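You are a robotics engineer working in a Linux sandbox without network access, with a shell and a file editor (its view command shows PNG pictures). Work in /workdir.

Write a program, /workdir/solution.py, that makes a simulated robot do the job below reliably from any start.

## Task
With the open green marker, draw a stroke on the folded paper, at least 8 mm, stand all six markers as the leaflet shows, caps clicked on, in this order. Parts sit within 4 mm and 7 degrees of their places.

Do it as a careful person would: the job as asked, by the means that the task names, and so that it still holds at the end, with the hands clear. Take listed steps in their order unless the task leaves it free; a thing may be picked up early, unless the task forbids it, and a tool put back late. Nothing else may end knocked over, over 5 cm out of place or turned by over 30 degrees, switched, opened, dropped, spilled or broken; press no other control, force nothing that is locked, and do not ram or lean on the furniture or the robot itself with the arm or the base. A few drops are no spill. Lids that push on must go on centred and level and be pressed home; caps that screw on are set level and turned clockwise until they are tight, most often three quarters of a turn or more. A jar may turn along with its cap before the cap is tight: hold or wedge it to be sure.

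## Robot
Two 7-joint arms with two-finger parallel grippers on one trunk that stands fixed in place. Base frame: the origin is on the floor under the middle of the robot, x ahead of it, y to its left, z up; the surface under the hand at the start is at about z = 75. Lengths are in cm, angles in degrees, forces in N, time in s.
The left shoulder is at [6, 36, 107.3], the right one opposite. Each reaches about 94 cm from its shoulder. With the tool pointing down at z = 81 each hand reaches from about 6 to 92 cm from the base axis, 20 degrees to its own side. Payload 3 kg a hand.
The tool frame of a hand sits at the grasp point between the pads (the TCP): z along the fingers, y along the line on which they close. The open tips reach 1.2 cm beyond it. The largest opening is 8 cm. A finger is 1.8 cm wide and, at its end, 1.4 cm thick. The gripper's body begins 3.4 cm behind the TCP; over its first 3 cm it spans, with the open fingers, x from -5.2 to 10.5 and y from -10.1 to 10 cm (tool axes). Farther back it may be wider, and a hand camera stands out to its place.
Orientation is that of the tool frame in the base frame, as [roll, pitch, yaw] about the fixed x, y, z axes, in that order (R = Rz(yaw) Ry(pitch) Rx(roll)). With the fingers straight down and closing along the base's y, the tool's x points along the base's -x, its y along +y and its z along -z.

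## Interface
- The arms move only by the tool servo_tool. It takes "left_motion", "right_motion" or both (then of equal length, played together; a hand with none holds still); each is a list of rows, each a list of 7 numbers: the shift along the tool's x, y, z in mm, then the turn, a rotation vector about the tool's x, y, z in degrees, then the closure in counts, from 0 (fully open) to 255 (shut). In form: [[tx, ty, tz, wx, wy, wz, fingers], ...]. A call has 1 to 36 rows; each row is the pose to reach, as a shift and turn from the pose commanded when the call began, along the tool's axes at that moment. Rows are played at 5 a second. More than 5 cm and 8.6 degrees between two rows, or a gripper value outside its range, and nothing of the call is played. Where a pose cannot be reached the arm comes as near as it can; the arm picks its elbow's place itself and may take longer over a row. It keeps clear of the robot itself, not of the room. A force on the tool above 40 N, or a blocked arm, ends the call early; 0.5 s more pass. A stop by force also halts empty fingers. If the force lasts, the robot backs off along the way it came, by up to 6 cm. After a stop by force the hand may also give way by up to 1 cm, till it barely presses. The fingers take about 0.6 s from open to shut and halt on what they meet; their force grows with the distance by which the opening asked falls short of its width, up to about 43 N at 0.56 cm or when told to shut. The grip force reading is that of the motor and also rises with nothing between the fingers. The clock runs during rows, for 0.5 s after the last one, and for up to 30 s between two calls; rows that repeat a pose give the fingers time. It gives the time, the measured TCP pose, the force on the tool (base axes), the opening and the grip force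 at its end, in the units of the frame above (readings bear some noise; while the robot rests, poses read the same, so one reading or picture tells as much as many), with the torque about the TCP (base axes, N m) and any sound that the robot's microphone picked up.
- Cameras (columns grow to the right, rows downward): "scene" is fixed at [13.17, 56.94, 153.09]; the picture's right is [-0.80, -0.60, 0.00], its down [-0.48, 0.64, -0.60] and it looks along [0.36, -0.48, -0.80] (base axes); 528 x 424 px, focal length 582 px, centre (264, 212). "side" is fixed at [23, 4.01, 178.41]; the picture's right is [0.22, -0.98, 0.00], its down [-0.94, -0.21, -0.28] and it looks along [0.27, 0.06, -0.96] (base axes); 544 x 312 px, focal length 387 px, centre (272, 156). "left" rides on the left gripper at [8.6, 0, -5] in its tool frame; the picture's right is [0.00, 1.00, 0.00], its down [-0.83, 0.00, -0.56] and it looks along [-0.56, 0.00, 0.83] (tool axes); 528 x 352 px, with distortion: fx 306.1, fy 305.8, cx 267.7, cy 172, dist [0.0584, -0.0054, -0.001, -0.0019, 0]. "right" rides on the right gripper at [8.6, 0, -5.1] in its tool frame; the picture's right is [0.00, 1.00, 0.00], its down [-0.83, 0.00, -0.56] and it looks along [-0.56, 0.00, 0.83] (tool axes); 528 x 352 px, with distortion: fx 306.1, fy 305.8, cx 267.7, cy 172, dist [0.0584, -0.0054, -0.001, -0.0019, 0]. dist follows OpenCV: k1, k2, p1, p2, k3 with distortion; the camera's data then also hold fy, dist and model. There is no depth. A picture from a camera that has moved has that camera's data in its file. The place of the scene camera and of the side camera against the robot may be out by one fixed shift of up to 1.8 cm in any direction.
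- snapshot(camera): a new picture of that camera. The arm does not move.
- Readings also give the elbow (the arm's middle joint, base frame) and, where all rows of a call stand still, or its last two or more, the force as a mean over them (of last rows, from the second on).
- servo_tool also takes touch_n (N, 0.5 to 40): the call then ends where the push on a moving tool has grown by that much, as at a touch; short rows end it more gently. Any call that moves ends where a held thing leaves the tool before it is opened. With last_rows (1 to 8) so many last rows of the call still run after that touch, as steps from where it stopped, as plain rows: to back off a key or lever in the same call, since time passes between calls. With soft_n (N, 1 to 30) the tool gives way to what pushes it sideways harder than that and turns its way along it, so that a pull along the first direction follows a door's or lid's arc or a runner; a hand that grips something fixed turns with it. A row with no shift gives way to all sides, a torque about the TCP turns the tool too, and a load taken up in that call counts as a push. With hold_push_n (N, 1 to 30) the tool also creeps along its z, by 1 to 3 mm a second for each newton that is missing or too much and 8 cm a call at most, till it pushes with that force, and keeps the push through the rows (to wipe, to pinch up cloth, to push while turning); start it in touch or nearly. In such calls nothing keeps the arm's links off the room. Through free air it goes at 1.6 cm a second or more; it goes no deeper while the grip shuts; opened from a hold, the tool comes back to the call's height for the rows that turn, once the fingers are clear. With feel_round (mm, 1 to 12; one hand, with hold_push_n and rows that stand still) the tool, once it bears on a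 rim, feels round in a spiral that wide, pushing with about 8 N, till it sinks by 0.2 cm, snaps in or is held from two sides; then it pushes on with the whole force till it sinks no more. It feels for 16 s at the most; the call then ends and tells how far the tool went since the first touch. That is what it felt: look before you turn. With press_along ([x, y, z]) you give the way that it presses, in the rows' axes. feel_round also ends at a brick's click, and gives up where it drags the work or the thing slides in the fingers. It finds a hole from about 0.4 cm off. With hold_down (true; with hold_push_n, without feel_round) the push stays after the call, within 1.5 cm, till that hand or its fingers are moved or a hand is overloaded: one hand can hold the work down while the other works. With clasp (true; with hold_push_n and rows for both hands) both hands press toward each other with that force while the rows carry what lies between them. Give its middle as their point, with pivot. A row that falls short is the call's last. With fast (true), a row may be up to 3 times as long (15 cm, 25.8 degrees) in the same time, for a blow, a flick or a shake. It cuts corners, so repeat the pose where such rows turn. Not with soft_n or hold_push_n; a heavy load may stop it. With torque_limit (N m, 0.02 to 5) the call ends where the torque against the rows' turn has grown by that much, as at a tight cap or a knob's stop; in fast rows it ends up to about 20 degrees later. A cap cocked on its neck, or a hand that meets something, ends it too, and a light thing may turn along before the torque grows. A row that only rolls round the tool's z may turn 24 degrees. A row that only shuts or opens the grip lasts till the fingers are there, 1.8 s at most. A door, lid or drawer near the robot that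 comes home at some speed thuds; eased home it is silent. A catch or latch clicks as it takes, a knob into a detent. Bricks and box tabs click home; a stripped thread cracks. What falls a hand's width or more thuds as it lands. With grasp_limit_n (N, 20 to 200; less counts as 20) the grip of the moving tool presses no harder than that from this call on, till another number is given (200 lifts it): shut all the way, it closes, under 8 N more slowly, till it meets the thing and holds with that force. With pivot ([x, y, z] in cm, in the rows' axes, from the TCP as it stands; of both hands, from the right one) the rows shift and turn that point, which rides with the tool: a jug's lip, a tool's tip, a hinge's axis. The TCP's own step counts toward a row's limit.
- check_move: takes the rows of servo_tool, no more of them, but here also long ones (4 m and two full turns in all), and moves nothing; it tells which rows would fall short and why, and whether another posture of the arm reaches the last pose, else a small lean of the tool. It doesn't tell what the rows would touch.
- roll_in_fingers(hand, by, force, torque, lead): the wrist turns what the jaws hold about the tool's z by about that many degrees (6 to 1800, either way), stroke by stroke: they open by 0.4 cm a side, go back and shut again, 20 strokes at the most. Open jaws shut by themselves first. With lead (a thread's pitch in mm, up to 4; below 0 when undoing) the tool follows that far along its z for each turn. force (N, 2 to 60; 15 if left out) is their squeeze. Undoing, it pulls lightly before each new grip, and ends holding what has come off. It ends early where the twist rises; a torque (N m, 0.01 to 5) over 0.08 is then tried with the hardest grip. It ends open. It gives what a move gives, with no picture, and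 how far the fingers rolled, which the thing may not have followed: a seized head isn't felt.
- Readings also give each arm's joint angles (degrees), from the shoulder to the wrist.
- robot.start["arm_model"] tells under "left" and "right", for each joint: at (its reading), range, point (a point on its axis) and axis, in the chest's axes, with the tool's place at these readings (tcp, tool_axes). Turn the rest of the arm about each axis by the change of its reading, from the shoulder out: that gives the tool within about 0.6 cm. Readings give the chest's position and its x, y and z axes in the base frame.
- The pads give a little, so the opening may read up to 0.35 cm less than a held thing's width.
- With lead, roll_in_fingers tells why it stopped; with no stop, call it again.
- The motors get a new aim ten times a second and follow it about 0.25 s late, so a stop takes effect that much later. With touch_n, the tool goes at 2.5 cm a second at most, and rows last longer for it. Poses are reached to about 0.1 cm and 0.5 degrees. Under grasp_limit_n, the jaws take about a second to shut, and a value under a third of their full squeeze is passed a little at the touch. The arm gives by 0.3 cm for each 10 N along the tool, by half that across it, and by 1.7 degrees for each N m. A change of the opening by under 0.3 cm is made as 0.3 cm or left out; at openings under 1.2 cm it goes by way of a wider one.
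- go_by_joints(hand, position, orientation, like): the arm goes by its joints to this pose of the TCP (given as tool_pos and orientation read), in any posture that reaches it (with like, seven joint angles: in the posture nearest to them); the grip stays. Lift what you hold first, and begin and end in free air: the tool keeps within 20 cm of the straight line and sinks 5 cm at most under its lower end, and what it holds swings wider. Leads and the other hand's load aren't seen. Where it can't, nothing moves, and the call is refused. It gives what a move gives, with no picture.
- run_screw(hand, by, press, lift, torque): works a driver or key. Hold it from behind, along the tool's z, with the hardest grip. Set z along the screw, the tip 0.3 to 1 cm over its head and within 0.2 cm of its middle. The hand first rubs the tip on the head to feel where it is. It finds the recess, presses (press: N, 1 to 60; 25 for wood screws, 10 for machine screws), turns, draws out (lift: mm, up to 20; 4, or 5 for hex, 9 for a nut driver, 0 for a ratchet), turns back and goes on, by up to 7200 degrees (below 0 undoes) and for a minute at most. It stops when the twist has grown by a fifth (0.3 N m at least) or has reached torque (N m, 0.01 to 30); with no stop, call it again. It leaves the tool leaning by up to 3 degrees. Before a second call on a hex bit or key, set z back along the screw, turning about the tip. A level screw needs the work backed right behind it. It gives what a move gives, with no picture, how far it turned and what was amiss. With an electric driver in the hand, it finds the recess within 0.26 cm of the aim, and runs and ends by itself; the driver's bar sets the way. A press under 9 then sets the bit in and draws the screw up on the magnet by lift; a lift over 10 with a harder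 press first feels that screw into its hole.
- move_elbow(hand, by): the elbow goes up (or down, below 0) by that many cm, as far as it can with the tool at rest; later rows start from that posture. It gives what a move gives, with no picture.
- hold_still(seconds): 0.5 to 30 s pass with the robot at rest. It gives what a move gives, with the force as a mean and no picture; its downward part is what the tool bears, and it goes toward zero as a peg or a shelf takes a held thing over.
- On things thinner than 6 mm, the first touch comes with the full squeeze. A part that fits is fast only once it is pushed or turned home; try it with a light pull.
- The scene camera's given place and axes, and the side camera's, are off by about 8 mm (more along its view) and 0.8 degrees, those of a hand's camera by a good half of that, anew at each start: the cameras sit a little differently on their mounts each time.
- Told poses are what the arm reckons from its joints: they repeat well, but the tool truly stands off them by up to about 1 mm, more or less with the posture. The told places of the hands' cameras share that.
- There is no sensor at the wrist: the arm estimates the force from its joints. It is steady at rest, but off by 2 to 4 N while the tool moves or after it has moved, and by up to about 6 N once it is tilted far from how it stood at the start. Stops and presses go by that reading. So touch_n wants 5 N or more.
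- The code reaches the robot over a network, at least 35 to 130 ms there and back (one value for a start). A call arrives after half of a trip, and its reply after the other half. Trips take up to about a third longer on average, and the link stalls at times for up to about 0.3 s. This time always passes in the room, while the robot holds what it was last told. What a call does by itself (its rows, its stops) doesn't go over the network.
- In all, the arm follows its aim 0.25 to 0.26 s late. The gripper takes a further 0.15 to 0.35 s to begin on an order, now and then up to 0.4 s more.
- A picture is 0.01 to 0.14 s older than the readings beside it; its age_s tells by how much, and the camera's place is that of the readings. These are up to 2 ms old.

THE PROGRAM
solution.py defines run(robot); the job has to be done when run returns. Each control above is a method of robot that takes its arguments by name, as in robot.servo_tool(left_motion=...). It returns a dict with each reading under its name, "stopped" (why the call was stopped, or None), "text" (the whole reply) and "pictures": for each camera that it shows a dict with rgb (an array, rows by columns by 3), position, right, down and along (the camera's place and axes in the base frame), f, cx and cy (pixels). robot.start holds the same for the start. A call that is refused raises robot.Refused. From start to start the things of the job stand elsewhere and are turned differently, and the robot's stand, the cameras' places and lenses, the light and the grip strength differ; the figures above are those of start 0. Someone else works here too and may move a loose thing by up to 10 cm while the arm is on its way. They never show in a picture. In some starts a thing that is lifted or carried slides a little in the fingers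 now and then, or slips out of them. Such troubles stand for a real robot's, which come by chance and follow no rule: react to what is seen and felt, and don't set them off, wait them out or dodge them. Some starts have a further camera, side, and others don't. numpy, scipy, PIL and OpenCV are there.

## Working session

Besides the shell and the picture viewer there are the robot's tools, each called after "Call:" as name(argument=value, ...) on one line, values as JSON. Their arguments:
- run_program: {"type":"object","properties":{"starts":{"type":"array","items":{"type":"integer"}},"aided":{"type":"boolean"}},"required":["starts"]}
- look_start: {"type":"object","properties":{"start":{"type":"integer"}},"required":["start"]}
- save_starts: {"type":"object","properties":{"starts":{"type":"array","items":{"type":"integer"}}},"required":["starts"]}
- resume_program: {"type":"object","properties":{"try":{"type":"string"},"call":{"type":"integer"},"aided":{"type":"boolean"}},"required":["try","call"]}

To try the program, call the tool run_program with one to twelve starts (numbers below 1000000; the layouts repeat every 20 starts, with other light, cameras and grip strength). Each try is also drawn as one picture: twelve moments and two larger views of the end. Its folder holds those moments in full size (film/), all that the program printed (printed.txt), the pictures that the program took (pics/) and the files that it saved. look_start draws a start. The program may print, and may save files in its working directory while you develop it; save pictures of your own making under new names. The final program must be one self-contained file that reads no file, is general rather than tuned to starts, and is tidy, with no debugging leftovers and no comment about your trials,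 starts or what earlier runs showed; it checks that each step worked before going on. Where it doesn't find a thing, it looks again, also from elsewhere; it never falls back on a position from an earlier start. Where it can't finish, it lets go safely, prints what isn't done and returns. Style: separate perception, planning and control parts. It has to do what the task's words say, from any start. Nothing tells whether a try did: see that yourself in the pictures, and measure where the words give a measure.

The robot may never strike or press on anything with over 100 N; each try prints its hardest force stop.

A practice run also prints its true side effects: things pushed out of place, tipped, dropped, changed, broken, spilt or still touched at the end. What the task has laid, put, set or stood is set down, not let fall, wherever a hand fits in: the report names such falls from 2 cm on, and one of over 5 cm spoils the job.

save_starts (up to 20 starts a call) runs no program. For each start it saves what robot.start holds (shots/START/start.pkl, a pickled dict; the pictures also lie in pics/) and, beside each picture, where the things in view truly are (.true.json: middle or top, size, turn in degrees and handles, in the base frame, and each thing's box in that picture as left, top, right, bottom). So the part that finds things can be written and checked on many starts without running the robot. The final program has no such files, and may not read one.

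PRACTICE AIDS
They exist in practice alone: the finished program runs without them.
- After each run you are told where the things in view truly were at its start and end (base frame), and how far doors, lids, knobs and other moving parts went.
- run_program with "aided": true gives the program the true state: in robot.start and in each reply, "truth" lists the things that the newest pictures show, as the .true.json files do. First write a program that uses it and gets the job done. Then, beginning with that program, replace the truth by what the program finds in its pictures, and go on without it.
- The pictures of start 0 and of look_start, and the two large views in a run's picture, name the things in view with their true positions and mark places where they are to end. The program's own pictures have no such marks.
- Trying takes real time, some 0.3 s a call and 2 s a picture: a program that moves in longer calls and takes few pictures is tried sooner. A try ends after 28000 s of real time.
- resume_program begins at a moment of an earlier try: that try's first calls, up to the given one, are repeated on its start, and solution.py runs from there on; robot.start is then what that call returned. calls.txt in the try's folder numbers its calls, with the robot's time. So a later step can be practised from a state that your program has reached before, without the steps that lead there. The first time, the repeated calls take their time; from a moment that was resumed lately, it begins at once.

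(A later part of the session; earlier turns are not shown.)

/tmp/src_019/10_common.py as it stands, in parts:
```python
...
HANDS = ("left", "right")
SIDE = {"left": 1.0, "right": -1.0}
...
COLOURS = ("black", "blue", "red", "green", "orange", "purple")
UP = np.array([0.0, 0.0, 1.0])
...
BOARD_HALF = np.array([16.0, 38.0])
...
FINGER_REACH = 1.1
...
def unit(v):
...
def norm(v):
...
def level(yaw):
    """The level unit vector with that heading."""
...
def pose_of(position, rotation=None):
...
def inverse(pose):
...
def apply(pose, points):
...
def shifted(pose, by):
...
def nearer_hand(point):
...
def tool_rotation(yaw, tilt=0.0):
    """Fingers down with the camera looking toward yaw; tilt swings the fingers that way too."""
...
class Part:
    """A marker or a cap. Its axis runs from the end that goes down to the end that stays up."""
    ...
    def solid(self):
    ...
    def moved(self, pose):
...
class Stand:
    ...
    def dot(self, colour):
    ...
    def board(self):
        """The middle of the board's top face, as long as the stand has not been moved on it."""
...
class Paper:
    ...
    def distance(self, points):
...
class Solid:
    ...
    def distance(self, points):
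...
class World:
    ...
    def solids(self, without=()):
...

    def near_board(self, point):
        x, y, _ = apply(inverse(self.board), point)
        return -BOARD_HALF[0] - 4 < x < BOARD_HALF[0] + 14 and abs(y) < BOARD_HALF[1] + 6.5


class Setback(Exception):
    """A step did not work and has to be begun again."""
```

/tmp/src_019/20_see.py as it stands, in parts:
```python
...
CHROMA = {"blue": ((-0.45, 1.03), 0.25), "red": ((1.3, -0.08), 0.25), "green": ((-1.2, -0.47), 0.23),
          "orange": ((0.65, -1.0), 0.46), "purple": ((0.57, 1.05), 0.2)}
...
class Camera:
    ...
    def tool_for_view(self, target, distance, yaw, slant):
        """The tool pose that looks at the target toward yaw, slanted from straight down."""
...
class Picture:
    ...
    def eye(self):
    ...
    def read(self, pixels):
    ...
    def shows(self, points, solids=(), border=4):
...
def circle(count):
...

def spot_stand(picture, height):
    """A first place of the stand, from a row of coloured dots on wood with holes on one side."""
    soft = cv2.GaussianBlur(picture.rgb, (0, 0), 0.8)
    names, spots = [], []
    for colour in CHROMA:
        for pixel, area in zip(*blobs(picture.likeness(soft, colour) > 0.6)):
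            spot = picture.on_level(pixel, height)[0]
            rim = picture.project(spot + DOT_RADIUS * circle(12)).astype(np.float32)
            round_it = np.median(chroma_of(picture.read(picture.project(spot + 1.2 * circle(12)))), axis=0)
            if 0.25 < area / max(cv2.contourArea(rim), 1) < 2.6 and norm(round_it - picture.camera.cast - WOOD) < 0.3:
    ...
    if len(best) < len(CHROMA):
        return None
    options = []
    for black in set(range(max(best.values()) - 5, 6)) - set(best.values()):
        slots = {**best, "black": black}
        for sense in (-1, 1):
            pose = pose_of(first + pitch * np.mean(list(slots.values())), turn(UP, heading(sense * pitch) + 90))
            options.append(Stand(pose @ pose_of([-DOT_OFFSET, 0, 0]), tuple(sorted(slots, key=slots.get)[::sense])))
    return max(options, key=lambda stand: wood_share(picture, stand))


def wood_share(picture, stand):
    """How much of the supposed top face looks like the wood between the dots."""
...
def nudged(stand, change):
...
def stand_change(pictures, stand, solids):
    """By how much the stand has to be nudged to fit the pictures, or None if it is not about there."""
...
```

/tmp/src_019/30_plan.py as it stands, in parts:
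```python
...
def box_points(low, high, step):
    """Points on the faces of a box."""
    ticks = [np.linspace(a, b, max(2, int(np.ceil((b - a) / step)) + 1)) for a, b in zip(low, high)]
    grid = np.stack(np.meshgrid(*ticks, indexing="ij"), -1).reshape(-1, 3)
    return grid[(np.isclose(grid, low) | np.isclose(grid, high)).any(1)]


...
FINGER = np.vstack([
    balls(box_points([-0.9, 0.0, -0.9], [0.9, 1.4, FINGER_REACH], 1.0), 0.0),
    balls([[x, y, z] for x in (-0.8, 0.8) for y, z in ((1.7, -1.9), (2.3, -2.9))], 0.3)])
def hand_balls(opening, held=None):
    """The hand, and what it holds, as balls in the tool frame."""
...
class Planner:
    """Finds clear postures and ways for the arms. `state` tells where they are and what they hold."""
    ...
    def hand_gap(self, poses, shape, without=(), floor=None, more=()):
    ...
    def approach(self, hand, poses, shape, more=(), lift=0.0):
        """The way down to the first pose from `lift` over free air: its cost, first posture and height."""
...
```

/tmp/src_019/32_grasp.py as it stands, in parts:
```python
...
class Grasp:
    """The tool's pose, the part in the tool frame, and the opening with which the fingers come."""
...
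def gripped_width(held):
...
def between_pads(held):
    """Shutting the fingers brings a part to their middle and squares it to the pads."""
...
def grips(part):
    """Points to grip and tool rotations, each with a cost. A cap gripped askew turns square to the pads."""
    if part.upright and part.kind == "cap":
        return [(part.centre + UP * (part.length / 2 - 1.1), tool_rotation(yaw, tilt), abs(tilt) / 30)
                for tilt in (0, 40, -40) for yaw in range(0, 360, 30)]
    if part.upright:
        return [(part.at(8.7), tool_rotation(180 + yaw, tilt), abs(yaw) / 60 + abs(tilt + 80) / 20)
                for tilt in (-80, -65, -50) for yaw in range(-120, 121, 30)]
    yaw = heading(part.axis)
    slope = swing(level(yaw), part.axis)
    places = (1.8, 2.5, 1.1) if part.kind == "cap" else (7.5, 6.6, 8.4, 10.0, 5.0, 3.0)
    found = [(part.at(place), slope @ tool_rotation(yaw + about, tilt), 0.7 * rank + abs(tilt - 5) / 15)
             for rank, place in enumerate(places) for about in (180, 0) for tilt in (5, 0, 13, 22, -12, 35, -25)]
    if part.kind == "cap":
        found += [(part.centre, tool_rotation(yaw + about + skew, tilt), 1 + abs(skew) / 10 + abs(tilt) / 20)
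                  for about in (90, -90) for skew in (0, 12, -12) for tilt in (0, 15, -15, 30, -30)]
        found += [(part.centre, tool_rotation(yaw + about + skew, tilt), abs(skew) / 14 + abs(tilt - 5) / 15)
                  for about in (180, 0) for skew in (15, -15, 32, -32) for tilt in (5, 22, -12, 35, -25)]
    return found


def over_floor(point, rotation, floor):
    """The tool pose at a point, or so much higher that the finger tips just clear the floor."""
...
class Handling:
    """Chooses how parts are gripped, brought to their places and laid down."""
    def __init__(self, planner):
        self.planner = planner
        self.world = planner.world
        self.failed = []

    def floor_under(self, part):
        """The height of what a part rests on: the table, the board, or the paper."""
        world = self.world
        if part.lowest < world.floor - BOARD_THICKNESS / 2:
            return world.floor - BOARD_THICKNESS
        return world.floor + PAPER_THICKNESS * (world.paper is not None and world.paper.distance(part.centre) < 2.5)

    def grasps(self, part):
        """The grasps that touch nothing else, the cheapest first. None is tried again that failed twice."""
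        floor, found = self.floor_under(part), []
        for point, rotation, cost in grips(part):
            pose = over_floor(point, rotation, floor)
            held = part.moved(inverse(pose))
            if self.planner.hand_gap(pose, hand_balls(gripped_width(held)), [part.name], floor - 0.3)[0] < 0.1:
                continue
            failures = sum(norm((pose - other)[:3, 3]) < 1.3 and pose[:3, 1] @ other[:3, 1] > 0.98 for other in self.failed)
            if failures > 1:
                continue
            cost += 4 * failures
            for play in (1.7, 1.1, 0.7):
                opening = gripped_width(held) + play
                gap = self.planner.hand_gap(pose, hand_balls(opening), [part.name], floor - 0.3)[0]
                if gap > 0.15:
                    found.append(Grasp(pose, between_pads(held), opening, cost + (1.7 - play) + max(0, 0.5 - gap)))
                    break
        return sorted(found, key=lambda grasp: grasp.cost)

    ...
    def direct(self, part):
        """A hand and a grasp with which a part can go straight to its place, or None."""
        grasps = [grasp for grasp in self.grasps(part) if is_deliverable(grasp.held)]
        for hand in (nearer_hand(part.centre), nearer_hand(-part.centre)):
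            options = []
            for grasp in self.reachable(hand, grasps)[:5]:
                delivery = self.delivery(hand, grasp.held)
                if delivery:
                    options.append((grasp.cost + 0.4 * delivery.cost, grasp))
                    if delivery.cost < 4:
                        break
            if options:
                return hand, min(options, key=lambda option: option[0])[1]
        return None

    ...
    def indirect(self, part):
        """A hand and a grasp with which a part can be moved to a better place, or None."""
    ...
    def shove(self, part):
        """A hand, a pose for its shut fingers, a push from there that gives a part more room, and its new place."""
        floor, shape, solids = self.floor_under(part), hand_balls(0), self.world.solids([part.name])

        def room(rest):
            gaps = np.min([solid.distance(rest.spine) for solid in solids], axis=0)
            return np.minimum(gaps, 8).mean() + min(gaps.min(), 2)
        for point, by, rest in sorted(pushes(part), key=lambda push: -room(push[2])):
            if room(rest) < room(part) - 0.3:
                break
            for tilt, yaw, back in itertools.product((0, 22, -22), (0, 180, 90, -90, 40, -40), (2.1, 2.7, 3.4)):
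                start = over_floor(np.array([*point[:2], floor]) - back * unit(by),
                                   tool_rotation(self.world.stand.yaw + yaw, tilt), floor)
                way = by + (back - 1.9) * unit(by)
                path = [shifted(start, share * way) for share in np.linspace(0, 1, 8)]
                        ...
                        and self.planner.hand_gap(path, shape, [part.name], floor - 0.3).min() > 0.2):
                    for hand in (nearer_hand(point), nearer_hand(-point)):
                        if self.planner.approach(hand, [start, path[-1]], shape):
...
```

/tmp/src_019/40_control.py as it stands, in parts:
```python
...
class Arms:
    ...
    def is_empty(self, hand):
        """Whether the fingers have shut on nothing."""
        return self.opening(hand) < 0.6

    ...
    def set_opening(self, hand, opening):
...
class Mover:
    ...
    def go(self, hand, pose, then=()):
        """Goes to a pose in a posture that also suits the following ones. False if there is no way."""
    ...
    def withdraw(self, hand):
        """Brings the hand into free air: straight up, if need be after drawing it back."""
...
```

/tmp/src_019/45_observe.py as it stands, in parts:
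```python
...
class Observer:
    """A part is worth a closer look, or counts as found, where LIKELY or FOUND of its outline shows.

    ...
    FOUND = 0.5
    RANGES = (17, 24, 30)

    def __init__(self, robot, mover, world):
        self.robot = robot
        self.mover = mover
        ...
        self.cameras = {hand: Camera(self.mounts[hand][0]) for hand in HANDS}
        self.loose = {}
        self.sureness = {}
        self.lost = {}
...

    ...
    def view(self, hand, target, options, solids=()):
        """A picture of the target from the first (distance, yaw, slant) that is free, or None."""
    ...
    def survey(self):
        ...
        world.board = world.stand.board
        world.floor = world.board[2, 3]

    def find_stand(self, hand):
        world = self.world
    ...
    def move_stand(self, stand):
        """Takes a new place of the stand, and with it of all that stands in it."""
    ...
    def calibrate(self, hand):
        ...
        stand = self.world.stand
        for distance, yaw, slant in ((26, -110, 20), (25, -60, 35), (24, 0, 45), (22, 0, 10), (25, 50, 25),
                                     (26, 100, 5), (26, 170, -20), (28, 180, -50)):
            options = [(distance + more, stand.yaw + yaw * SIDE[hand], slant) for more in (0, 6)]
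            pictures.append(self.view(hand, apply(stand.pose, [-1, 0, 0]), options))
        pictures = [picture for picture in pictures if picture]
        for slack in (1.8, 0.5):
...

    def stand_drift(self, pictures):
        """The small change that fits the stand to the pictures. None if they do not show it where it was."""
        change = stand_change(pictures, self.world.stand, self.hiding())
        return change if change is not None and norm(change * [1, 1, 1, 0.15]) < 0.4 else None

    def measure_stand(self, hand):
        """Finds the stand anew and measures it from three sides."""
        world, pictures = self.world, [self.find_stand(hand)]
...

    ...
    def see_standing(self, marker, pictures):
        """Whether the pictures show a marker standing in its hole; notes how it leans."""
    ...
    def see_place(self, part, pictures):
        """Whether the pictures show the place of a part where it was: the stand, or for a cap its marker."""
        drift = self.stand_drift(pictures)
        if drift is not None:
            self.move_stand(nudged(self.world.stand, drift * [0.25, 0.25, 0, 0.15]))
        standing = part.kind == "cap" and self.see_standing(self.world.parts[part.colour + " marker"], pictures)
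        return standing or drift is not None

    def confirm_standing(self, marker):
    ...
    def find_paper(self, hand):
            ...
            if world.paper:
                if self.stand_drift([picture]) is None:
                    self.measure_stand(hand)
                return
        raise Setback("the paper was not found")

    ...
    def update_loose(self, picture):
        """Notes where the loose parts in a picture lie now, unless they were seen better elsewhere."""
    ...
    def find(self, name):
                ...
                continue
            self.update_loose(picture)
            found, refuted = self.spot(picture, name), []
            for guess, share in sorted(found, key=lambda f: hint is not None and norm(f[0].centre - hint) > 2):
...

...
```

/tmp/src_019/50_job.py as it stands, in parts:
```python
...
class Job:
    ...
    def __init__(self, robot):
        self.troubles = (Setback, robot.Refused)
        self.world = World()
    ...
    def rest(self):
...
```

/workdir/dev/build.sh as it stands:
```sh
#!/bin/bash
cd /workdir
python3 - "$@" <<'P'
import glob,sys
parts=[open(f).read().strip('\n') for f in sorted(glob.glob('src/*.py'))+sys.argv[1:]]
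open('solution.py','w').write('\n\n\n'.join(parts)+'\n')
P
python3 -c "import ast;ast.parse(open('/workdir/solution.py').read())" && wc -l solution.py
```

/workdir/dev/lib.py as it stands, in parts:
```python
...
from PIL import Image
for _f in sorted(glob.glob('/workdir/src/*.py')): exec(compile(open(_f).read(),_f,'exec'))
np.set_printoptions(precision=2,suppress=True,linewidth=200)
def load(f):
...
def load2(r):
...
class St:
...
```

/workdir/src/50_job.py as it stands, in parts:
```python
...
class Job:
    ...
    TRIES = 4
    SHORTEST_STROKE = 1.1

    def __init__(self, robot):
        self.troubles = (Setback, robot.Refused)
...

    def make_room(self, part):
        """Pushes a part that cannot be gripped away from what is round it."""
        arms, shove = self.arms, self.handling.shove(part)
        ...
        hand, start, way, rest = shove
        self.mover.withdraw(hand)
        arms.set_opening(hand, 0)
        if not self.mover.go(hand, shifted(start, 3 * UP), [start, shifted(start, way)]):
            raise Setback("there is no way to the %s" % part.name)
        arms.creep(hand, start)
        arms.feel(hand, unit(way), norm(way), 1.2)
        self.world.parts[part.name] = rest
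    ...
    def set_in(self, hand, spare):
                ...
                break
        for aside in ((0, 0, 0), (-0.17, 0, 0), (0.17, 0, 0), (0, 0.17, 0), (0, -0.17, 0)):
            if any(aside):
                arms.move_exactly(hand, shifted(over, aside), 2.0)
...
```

```bash
cd /workdir; cat dev/ed.py; cat > /tmp/e1.py <<'E'
exec(open('/workdir/dev/ed.py').read())
import os;os.chdir('/workdir')
def sub(f,a,b):
    s=open('src/'+f).read();assert s.count(a)==1,(f,a,s.count(a));open('src/'+f,'w').write(s.replace(a,b))
sub('20_see.py','''def spot_stand(picture, height):
    """A first place of the stand, from a row of coloured dots on wood with holes on one side."""''','''def spot_stand(picture, height, order):
    """A first place of the stand, from a row of coloured dots on wood with holes on one side.

    Once markers fill the holes, the known order of the dots tells which side that is.
    """''')
sub('20_see.py','''    return max(options, key=lambda stand: wood_share(picture, stand))
''','''    options = [stand for stand in options if order in (None, stand.order)]
    return max(options, key=lambda stand: wood_share(picture, stand), default=None)
''')
sub('45_observe.py','spot_stand(picture, height)','spot_stand(picture, height, self.dot_order)')
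sub('45_observe.py','''        self.loose = {}
''','''        self.dot_order = None
        self.loose = {}
''')
sub('45_observe.py','''        world.floor = world.board[2, 3]
''','''        world.floor = world.board[2, 3]
        self.dot_order = world.stand.order
''')
sub('45_observe.py','''        for distance, yaw, slant in ((26, -110, 20), (25, -60, 35), (24, 0, 45), (22, 0, 10), (25, 50, 25),
                                     (26, 100, 5), (26, 170, -20), (28, 180, -50)):
            options = [(distance + more, stand.yaw + yaw * SIDE[hand], slant) for more in (0, 6)]
            pictures.append(self.view(hand, apply(stand.pose, [-1, 0, 0]), options))
''','''        for distance, yaw, slant, aside in self.ALL_ROUND:
            options = [(distance + more, stand.yaw + yaw * SIDE[hand], slant) for more in (0, 6)]
            pictures.append(self.view(hand, apply(stand.pose, [-1, aside * SIDE[hand], 0]), options))
''')
sub('45_observe.py','''    RANGES = (17, 24, 30)
''','''    RANGES = (17, 24, 30)
    ALL_ROUND = ((26, -110, 20, 0), (25, -60, 35, 0), (24, 0, 45, 10), (24, 0, 45, -10), (22, 0, 10, -10),
                 (22, 0, 10, 10), (25, 50, 25, 0), (26, 100, 5, 0), (26, 170, -20, 10), (28, 180, -50, -10))
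''')
sub('45_observe.py','''    def measure_stand(self, hand):
''','''    def watch_stand(self, hand, picture):
        """Measures the stand anew if a picture that ought to show its dots does not."""
        stand, hiding = self.world.stand, self.hiding()
        due = sum(picture.shows(stand.dot(colour) + 1.2 * circle(8), hiding).all() for colour in CHROMA)
        if due >= 2 and stand_change([picture], stand, hiding) is None:
            self.measure_stand(hand)

    def measure_stand(self, hand):
''')
sub('45_observe.py','''            self.update_loose(picture)
            found, refuted''','''            self.watch_stand(nearer_hand(place), picture)
            self.update_loose(picture)
            found, refuted''')
sub('45_observe.py','''                if self.stand_drift([picture]) is None:
                    self.measure_stand(hand)
''','''                self.watch_stand(hand, picture)
''')
sub('45_observe.py','''    def stand_drift(self, pictures):
        """The small change that fits the stand to the pictures. None if they do not show it where it was."""
        change = stand_change(pictures, self.world.stand, self.hiding())
        return change if change is not None and norm(change * [1, 1, 1, 0.15]) < 0.4 else None

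''','')
sub('45_observe.py','''        drift = self.stand_drift(pictures)
        if drift is not None:
            self.move_stand(nudged(self.world.stand, drift * [0.25, 0.25, 0, 0.15]))
        standing = part.kind == "cap" and self.see_standing(self.world.parts[part.colour + " marker"], pictures)
        return standing or drift is not None
''','''        drift = stand_change(pictures, self.world.stand, self.hiding())
        unmoved = drift is not None and norm(drift * [1, 1, 1, 0.15]) < 0.4
        if unmoved:
            self.move_stand(nudged(self.world.stand, drift * [0.25, 0.25, 0, 0.15]))
        standing = part.kind == "cap" and self.see_standing(self.world.parts[part.colour + " marker"], pictures)
        return standing or unmoved
''')
sub('40_control.py','return self.opening(hand) < 0.6','return self.opening(hand) < 0.35')
sub('50_job.py','''        for aside in ((0, 0, 0), (-0.17, 0, 0), (0.17, 0, 0), (0, 0.17, 0), (0, -0.17, 0)):
''','''        for aside in 0.17 * np.array(self.PROBES) @ np.eye(2, 3):
''')
sub('50_job.py','''    SHORTEST_STROKE = 1.1
''','''    SHORTEST_STROKE = 1.1
    PROBES = ((0, 0), (-1, 0), (1, 0), (-2, 0), (-0.5, 1), (-0.5, -1), (0.5, 1.5), (0.5, -1.5))
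''')
sub('30_plan.py','[0.9, 1.4, FINGER_REACH], 1.0), 0.0)','[0.9, 1.4, FINGER_REACH], (0.45, 0.7, 1.0)), 0.0)')
sub('30_plan.py','''    ticks = [np.linspace(a, b, max(2, int(np.ceil((b - a) / step)) + 1)) for a, b in zip(low, high)]
''','''    counts = 1 + np.ceil(np.subtract(high, low) / step - 1e-6).astype(int)
    ticks = [np.linspace(a, b, count) for a, b, count in zip(low, high, counts)]
''')
sub('32_grasp.py','''            for play in (1.7, 1.1, 0.7):
                opening = gripped_width(held) + play
                gap = self.planner.hand_gap(pose, hand_balls(opening), [part.name], floor - 0.3)[0]
                if gap > 0.15:
                    found.append(Grasp(pose, between_pads(held), opening, cost + (1.7 - play) + max(0, 0.5 - gap)))
''','''            for play, least in ((1.7, 0.45), (1.1, 0.25), (0.7, 0.15)):
                opening = gripped_width(held) + play
                gap = self.planner.hand_gap(pose, hand_balls(opening), [part.name], floor - 0.3)[0]
                if gap > least:
                    found.append(Grasp(pose, between_pads(held), opening, cost + (1.7 - play) + max(0, 0.5 - gap)))
''')
sub('32_grasp.py','''        self.failed = []

''','''        self.failed = []
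        self.barred = []

    def hands_for(self, point):
        """Both hands: the nearer first, unless it has more often found no way there."""
        return sorted(HANDS, key=lambda hand: (sum(hand == by and norm(point - at) < 4 for by, at in self.barred),
                                               hand != nearer_hand(point)))

''')
s=open('src/32_grasp.py').read()
s=s.replace('(nearer_hand(part.centre), nearer_hand(-part.centre))','self.hands_for(part.centre)').replace('(nearer_hand(point), nearer_hand(-point))','self.hands_for(part.centre)')
open('src/32_grasp.py','w').write(s)
sub('50_job.py','''        self.mover.withdraw(hand)
        arms.set_opening(hand, 0)
        if not self.mover.go(hand, shifted(start, 3 * UP), [start, shifted(start, way)]):
            raise Setback("there is no way to the %s" % part.name)
''','''        self.come_over(part, hand, 0, [shifted(start, 3 * UP), start, shifted(start, way)])
''')
sub('50_job.py','''        self.mover.withdraw(hand)
        arms.set_opening(hand, grasp.opening)
        if not self.mover.go(hand, shifted(grasp.pose, 4.2 * UP), [grasp.pose]):
            self.handling.failed.append(grasp.pose)
            raise Setback("there is no way to the %s" % part.name)
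''','''        self.come_over(part, hand, grasp.opening, [shifted(grasp.pose, 4.2 * UP), grasp.pose])
''')
sub('50_job.py','''    def make_room(self, part):
''','''    def come_over(self, part, hand, opening, poses):
        self.mover.withdraw(hand)
        self.arms.set_opening(hand, opening)
        if not self.mover.go(hand, poses[0], poses[1:]):
            self.handling.barred.append((hand, part.centre))
            self.handling.failed.append(poses[1])
            raise Setback("there is no way to the %s" % part.name)

    def make_room(self, part):
''')
sub('32_grasp.py','''            gaps = np.min([solid.distance(rest.spine) for solid in solids], axis=0)
            return''','''            gaps = np.min([solid.distance(rest.spine) for solid in solids] + [self.world.inland(rest.spine)], axis=0)
            return''')
sub('10_common.py','''    def near_board(self, point):
''','''    def inland(self, points):
        """How far points lie inside the front and the side edges of the board."""
        x, y, _ = apply(inverse(self.board), points).T
        return np.minimum(x + BOARD_HALF[0], BOARD_HALF[1] - np.abs(y))

    def near_board(self, point):
''')
sub('32_grasp.py','''        found += [(part.centre, tool_rotation(yaw + about + skew, tilt), 1 + abs(skew) / 10 + abs(tilt) / 20)
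                  for about in (90, -90) for skew in (0, 12, -12) for tilt in (0, 15, -15, 30, -30)]
''','''        found += [(part.centre + aside * level(yaw + 90), tool_rotation(yaw + about + skew, tilt),
                   1 + abs(skew) / 10 + 3 * abs(aside) + abs(tilt) / 20)
                  for about in (90, -90) for skew, aside in ((0, 0), (12, 0), (-12, 0), (0, 0.7), (0, -0.7))
                  for tilt in (0, 15, -15, 30, -30)]
''')
E
python3 /tmp/e1.py; grep -n "stand_drift\|nearer_hand(-" src/*.py; cat > /tmp/q.py <<'E'
exec(open('/workdir/dev/lib.py').read())
print(len(hand_balls(2)))
L=load2('019_start75');d=L[92];W=d['W'];pl=Planner(d['start'],W,St(d['joints']));H=Handling(pl)
p=Part('cap','green',np.array([69.27,-12.02,75.75]),unit([-.173,.985,0]));W.parts[p.name]=p
print(W.leaflet.distance(p.centre),W.leaflet.pose)
G=H.grasps(p);print(len(G),H.direct(p),H.indirect(p),H.shove(p))
for pt,R,c in grips(p)[42:92]:
    pose=over_floor(pt,R,75.);print(pt,R[:,2],pl.hand_gap(pose,hand_balls(4.1),[p.name],74.7)) if pl.hand_gap(pose,hand_balls(4.1),[p.name],74.7)>-1 else 0
E
python3 /tmp/q.py
```

```text
def sub(f,a,b):
    s=open('/workdir/src/'+f).read();assert s.count(a)>=1,(f,a);open('/workdir/src/'+f,'w').write(s.replace(a,b))
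def between(f,a,b,new):
    s=open('/workdir/src/'+f).read();i=s.index(a);j=s.index(b,i) if b else len(s);open('/workdir/src/'+f,'w').write(s[:i]+new+s[j:])
358
-0.21368701507453025 [[ 0.94 -0.14  0.32 80.38]
 [ 0.13  0.99  0.05  6.42]
 [-0.33  0.    0.95 85.19]
 [ 0.    0.    0.    1.  ]]
0 None None None
```

```bash
cd /workdir; cat > /tmp/q.py <<'E'
exec(open('/workdir/dev/lib.py').read())
L=load2('019_start75');d=L[92];W=d['W'];pl=Planner(d['start'],W,St(d['joints']));H=Handling(pl)
W.leaflet=replace(W.leaflet,pose=W.leaflet.pose@pose_of([1.0,0,0]))
for k in (0,8,16,30):
    p=Part('cap','green',np.array([69.27,-12.02,75.75])+k*W.leaflet.pose[:3,1],unit([-.173,.985,0]));W.parts[p.name]=p
    G=H.grasps(p);t=time.time();i=H.indirect(p);s=H.shove(p);print(k,len(G),H.direct(p),i and (i[0],i[1].pose[:3,2]),s and s[2],time.time()-t)
E
python3 /tmp/q.py
```

```text
0 0 None None None 2.929133892059326
8 0 None None None 2.2357840538024902
16 0 None None None 1.3180627822875977
30 0 None None None 1.4838736057281494
```

```bash
cd /workdir; cat > /tmp/q.py <<'E'
exec(open('/workdir/dev/lib.py').read())
L=load2('019_start75');d=L[92];W=d['W'];pl=Planner(d['start'],W,St(d['joints']));H=Handling(pl)
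W.leaflet=replace(W.leaflet,pose=W.leaflet.pose@pose_of([1.0,0,0]))
p=Part('cap','green',np.array([69.27,-12.02,75.75]),unit([-.173,.985,0]));W.parts[p.name]=p;print(H.floor_under(p),W.floor)
R_=[]
for pt,R,c in grips(p):
    pose=over_floor(pt,R,75.);S=hand_balls(gripped_width(p.moved(inverse(pose)))+.7);C=apply(pose,S[:,:3])
    e=W.leaflet.distance(C)-S[:,3];o=min((s.distance(C)-S[:,3]).min() for s in W.solids([p.name]) if s is not W.leaflet)
    R_.append((min(e.min(),o),e.min(),S[e.argmin()],o,R[:,2],R[:,0],pt))
for r in sorted(R_,key=lambda r:-r[0])[:5]:print(*r)
E
python3 /tmp/q.py
```

```text
75.06414008487796 75.96414008487797
-0.9786113166990852 -0.9786113166990852 [-5.2 -1.8 -4.9  0.4] -0.6286073945808655 [ 0.25  0.04 -0.97] [-0.95 -0.17 -0.26] [ 69.27 -12.02  75.75]
-1.1063347651729583 -1.1063347651729583 [-0.9  -3.45  1.1   0.  ] -0.7285205109782886 [ 0.49  0.09 -0.87] [-0.85 -0.15 -0.5 ] [ 69.96 -11.9   75.75]
-1.113744995478065 -1.113744995478065 [-0.9  -3.58  1.1   0.  ] -0.7537159780908596 [ 0.46  0.19 -0.87] [-0.8  -0.32 -0.5 ] [ 69.27 -12.02  75.75]
-1.1701229442560943 -1.1701229442560943 [-5.2  1.8 -4.9  0.4] -0.7736806052450727 [ 0.26 -0.01 -0.97] [-0.97  0.03 -0.26] [ 69.27 -12.02  75.75]
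-1.229784699609183 -1.229784699609183 [-5.2 -1.8 -4.9  0.4] -0.024467933298602862 [ 0.24  0.1  -0.97] [-0.9  -0.36 -0.26] [ 69.27 -12.02  75.75]
```

```bash
cd /workdir; cat > /tmp/e2.py <<'E'
exec(open('/workdir/dev/ed.py').read())
sub('32_grasp.py','''        found += [(part.centre + aside * level(yaw + 90), tool_rotation(yaw + about + skew, tilt),
                   1 + abs(skew) / 10 + 3 * abs(aside) + abs(tilt) / 20)
                  for about in (90, -90) for skew, aside in ((0, 0), (12, 0), (-12, 0), (0, 0.7), (0, -0.7))
                  for tilt in (0, 15, -15, 30, -30)]
''','''        found += [(part.centre, tool_rotation(yaw + about + skew, tilt), 1 + abs(skew) / 10 + abs(tilt) / 20)
                  for about in (90, -90) for skew in (0, 12, -12) for tilt in (0, 15, -15, 30, -30)]
''')
sub('50_job.py','(Setback, robot.Refused)','(Setback, robot.Refused, ValueError, LookupError, cv2.error)')
E
python3 /tmp/e2.py; cat > /tmp/q.py <<'E'
import pickle,glob,os,numpy as np
for r in sorted(glob.glob('/workdir/runs/01[04589]_*')):
    try:D=pickle.load(open(r+'/log2.pkl','rb'))
    except Exception:continue
    T0={t['name']:t for t in D['start'].get('truth',[])};held=set();out={}
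    for i,d in enumerate(D['pics']):
        if d['held']:held.add(d['held']['colour']+(' cap' if d['held']['kind']=='cap' else ' marker'))
        for n,t in d['truth'].items():
            T0.setdefault(n,t)
            if 'centre' in t and not any(n.endswith(h) for h in held) and n not in out:
                e=np.linalg.norm(np.subtract(t['centre'],T0[n]['centre']))
                if e>.6:out[n]=(i,round(e,1),d['name'][-25:])
    print(os.path.basename(r),out) if out else 0
E
python3 /tmp/q.py | cut -c1-300
```

```text
010_start12 {'marker cap': (91, np.float64(1.6), 'p/fetch/find/inspect/view')}
010_start13 {'marker cap': (83, np.float64(1.6), 'p/fetch/find/inspect/view')}
010_start15 {'marker cap': (94, np.float64(1.6), '/fetch/find/overview/view')}
010_start17 {'marker cap': (88, np.float64(1.6), '/fetch/find/overview/view')}
010_start4 {'marker cap': (96, np.float64(1.6), 'p/fetch/find/inspect/view')}
010_start6 {'marker cap': (78, np.float64(1.6), '/fetch/find/overview/view')}
010_start7 {'marker cap': (94, np.float64(1.6), 'p/fetch/find/inspect/view')}
014_start21 {'loose black cap': (52, np.float64(1.2), '_ffind/find/overview/view'), 'marker cap': (215, np.float64(1.6), '_ffind/find/overview/view')}
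014_start24 {'folded paper': (150, np.float64(0.8), 'ker/fetch/take/check_hold'), 'marker cap': (223, np.float64(1.6), '/_ffind/find/inspect/view')}
014_start26 {'loose black cap': (101, np.float64(9.9), '_ffind/find/overview/view')}
014_start29 {'folded paper': (123, np.float64(0.9), 'ker/fetch/take/check_hold')}
015_start21 {'loose black cap': (50, np.float64(3.5), '_ffind/find/overview/view')}
015_start24 {'marker stand': (26, np.float64(0.7), 'k/attempt/draw/check_hold'), 'marker cap': (130, np.float64(1.6), '/_ffind/find/inspect/view')}
015_start26 {'marker cap': (113, np.float64(1.6), '/_ffind/find/inspect/view')}
015_start37 {'folded paper': (31, np.float64(0.7), 'ker/fetch/take/check_hold')}
018_start24 {'marker cap': (113, np.float64(1.6), '/_ffind/find/inspect/view')}
018_start40 {'open orange marker': (39, np.float64(0.6), 'ker/fetch/take/check_hold'), 'marker cap': (129, np.float64(1.6), '_ffind/find/overview/view')}
018_start42 {'marker cap': (126, np.float64(1.6), '/_ffind/find/inspect/view')}
018_start47 {'folded paper': (65, np.float64(0.8), 'ker/fetch/take/check_hold')}
018_start58 {'marker cap': (187, np.float64(1.6), '_ffind/find/overview/view')}
019_start62 {'marker cap': (104, np.float64(1.6), '/_ffind/find/inspect/view')}
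019_start63 {'loose orange cap': (145, np.float64(3.4), '_ffind/find/overview/view'), 'marker stand': (154, np.float64(1.1), '/_ffind/find/inspect/view'), 'loose blue cap': (198, np.float64(3.5), '_ffind/find/overview/view')}
019_start72 {'marker cap': (86, np.float64(1.6), '/_ffind/find/inspect/view')}
019_start75 {'loose black cap': (90, np.float64(7.4), '_ffind/find/overview/view')}
019_start76 {'loose blue cap': (139, np.float64(0.6), '_ffind/find/overview/view'), 'small whiteboard': (174, np.float64(3.1), '_ffind/find/overview/view'), 'marker stand': (196, np.float64(2.4), '_ffind/find/overview/view'), 'loose black cap': (201, np.float64(3.1), '_ffind/find/overview/view')}
019_start79 {'marker cap': (106, np.float64(1.6), '/_ffind/find/inspect/view')}
```

```bash
cd /workdir; cat > dev/t25.py <<'E'
exec(open('/workdir/dev/lib.py').read())
import os
for r in sorted(glob.glob('/workdir/runs/019_*')):
    L=load2(os.path.basename(r));d=L[3];W=d['W'];pl=Planner(d['start'],W,St());out=''
    for hand in HANDS:
        cam=d['P'].camera
        for dist,yaw,sl,y in Observer.ALL_ROUND:
            ok='-'
            for more in (0,6):
                pose=cam.tool_for_view(apply(W.stand.pose,[-1,y*SIDE[hand],0]),dist+more,W.stand.yaw+yaw*SIDE[hand],sl)
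                if pl.hand_gap(pose,hand_balls(8))[0]>.7 and pl.approach(hand,[pose],hand_balls(8)):ok=str(more);break
            out+=ok
        out+=' '
    print(os.path.basename(r),W.stand.pose[:2,3],out)
L=load2('019_start63')
for d in L:
    if 'find_stand' in d['name']:
        s=spot_stand(d['P'],80.1,COLOURS);print(s and (s.pose[:3,3],s.yaw))
E
python3 dev/t25.py; dev/build.sh dev/hook.py dev/faults.py
```

```text
019_start58 [58.45 -4.36] 0000-00000 0000000000 
019_start62 [57.67 -4.31] 0000000000 0000000000 
019_start63 [ 62.64 -13.39] 0000-00000 0000000000 
019_start70 [52.44  0.85] 0000000000 0000000000 
019_start72 [62.76  1.05] 0000-00000 0000-00000 
019_start75 [52.6 -4.2] 0000000000 0000000000 
019_start76 [62.8  -8.84] 0000-00000 0000000000 
019_start79 [68.24  1.34] 0000-00000 0000-00000 
(array([ 63.16, -13.92,  80.1 ]), 0.8631395583893352)
(array([ 62.95, -13.97,  80.1 ]), 0.8584050543366715)
(array([ 63.01, -14.  ,  80.1 ]), 0.8896533117630128)
(array([ 62.95, -13.95,  80.1 ]), 0.8260834086842125)
(array([ 62.13, -13.28,  80.1 ]), -1.897896716754588)
2399 solution.py
```

```bash
cd /workdir; sed -i 's/(22, 0, 10, -10),/(22, -25, 15, -10),/' src/45_observe.py; python3 dev/t25.py | head -8; dev/build.sh dev/hook.py dev/faults.py
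```

```text
019_start58 [58.45 -4.36] 0000000000 0000000000 
019_start62 [57.67 -4.31] 0000000000 0000000000 
019_start63 [ 62.64 -13.39] 0000-00000 0000000000 
019_start70 [52.44  0.85] 0000000000 0000000000 
019_start72 [62.76  1.05] 0000000000 0000600000 
019_start75 [52.6 -4.2] 0000000000 0000000000 
019_start76 [62.8  -8.84] 0000-00000 0000000000 
019_start79 [68.24  1.34] 0000-00000 0000-00000 
2399 solution.py
```

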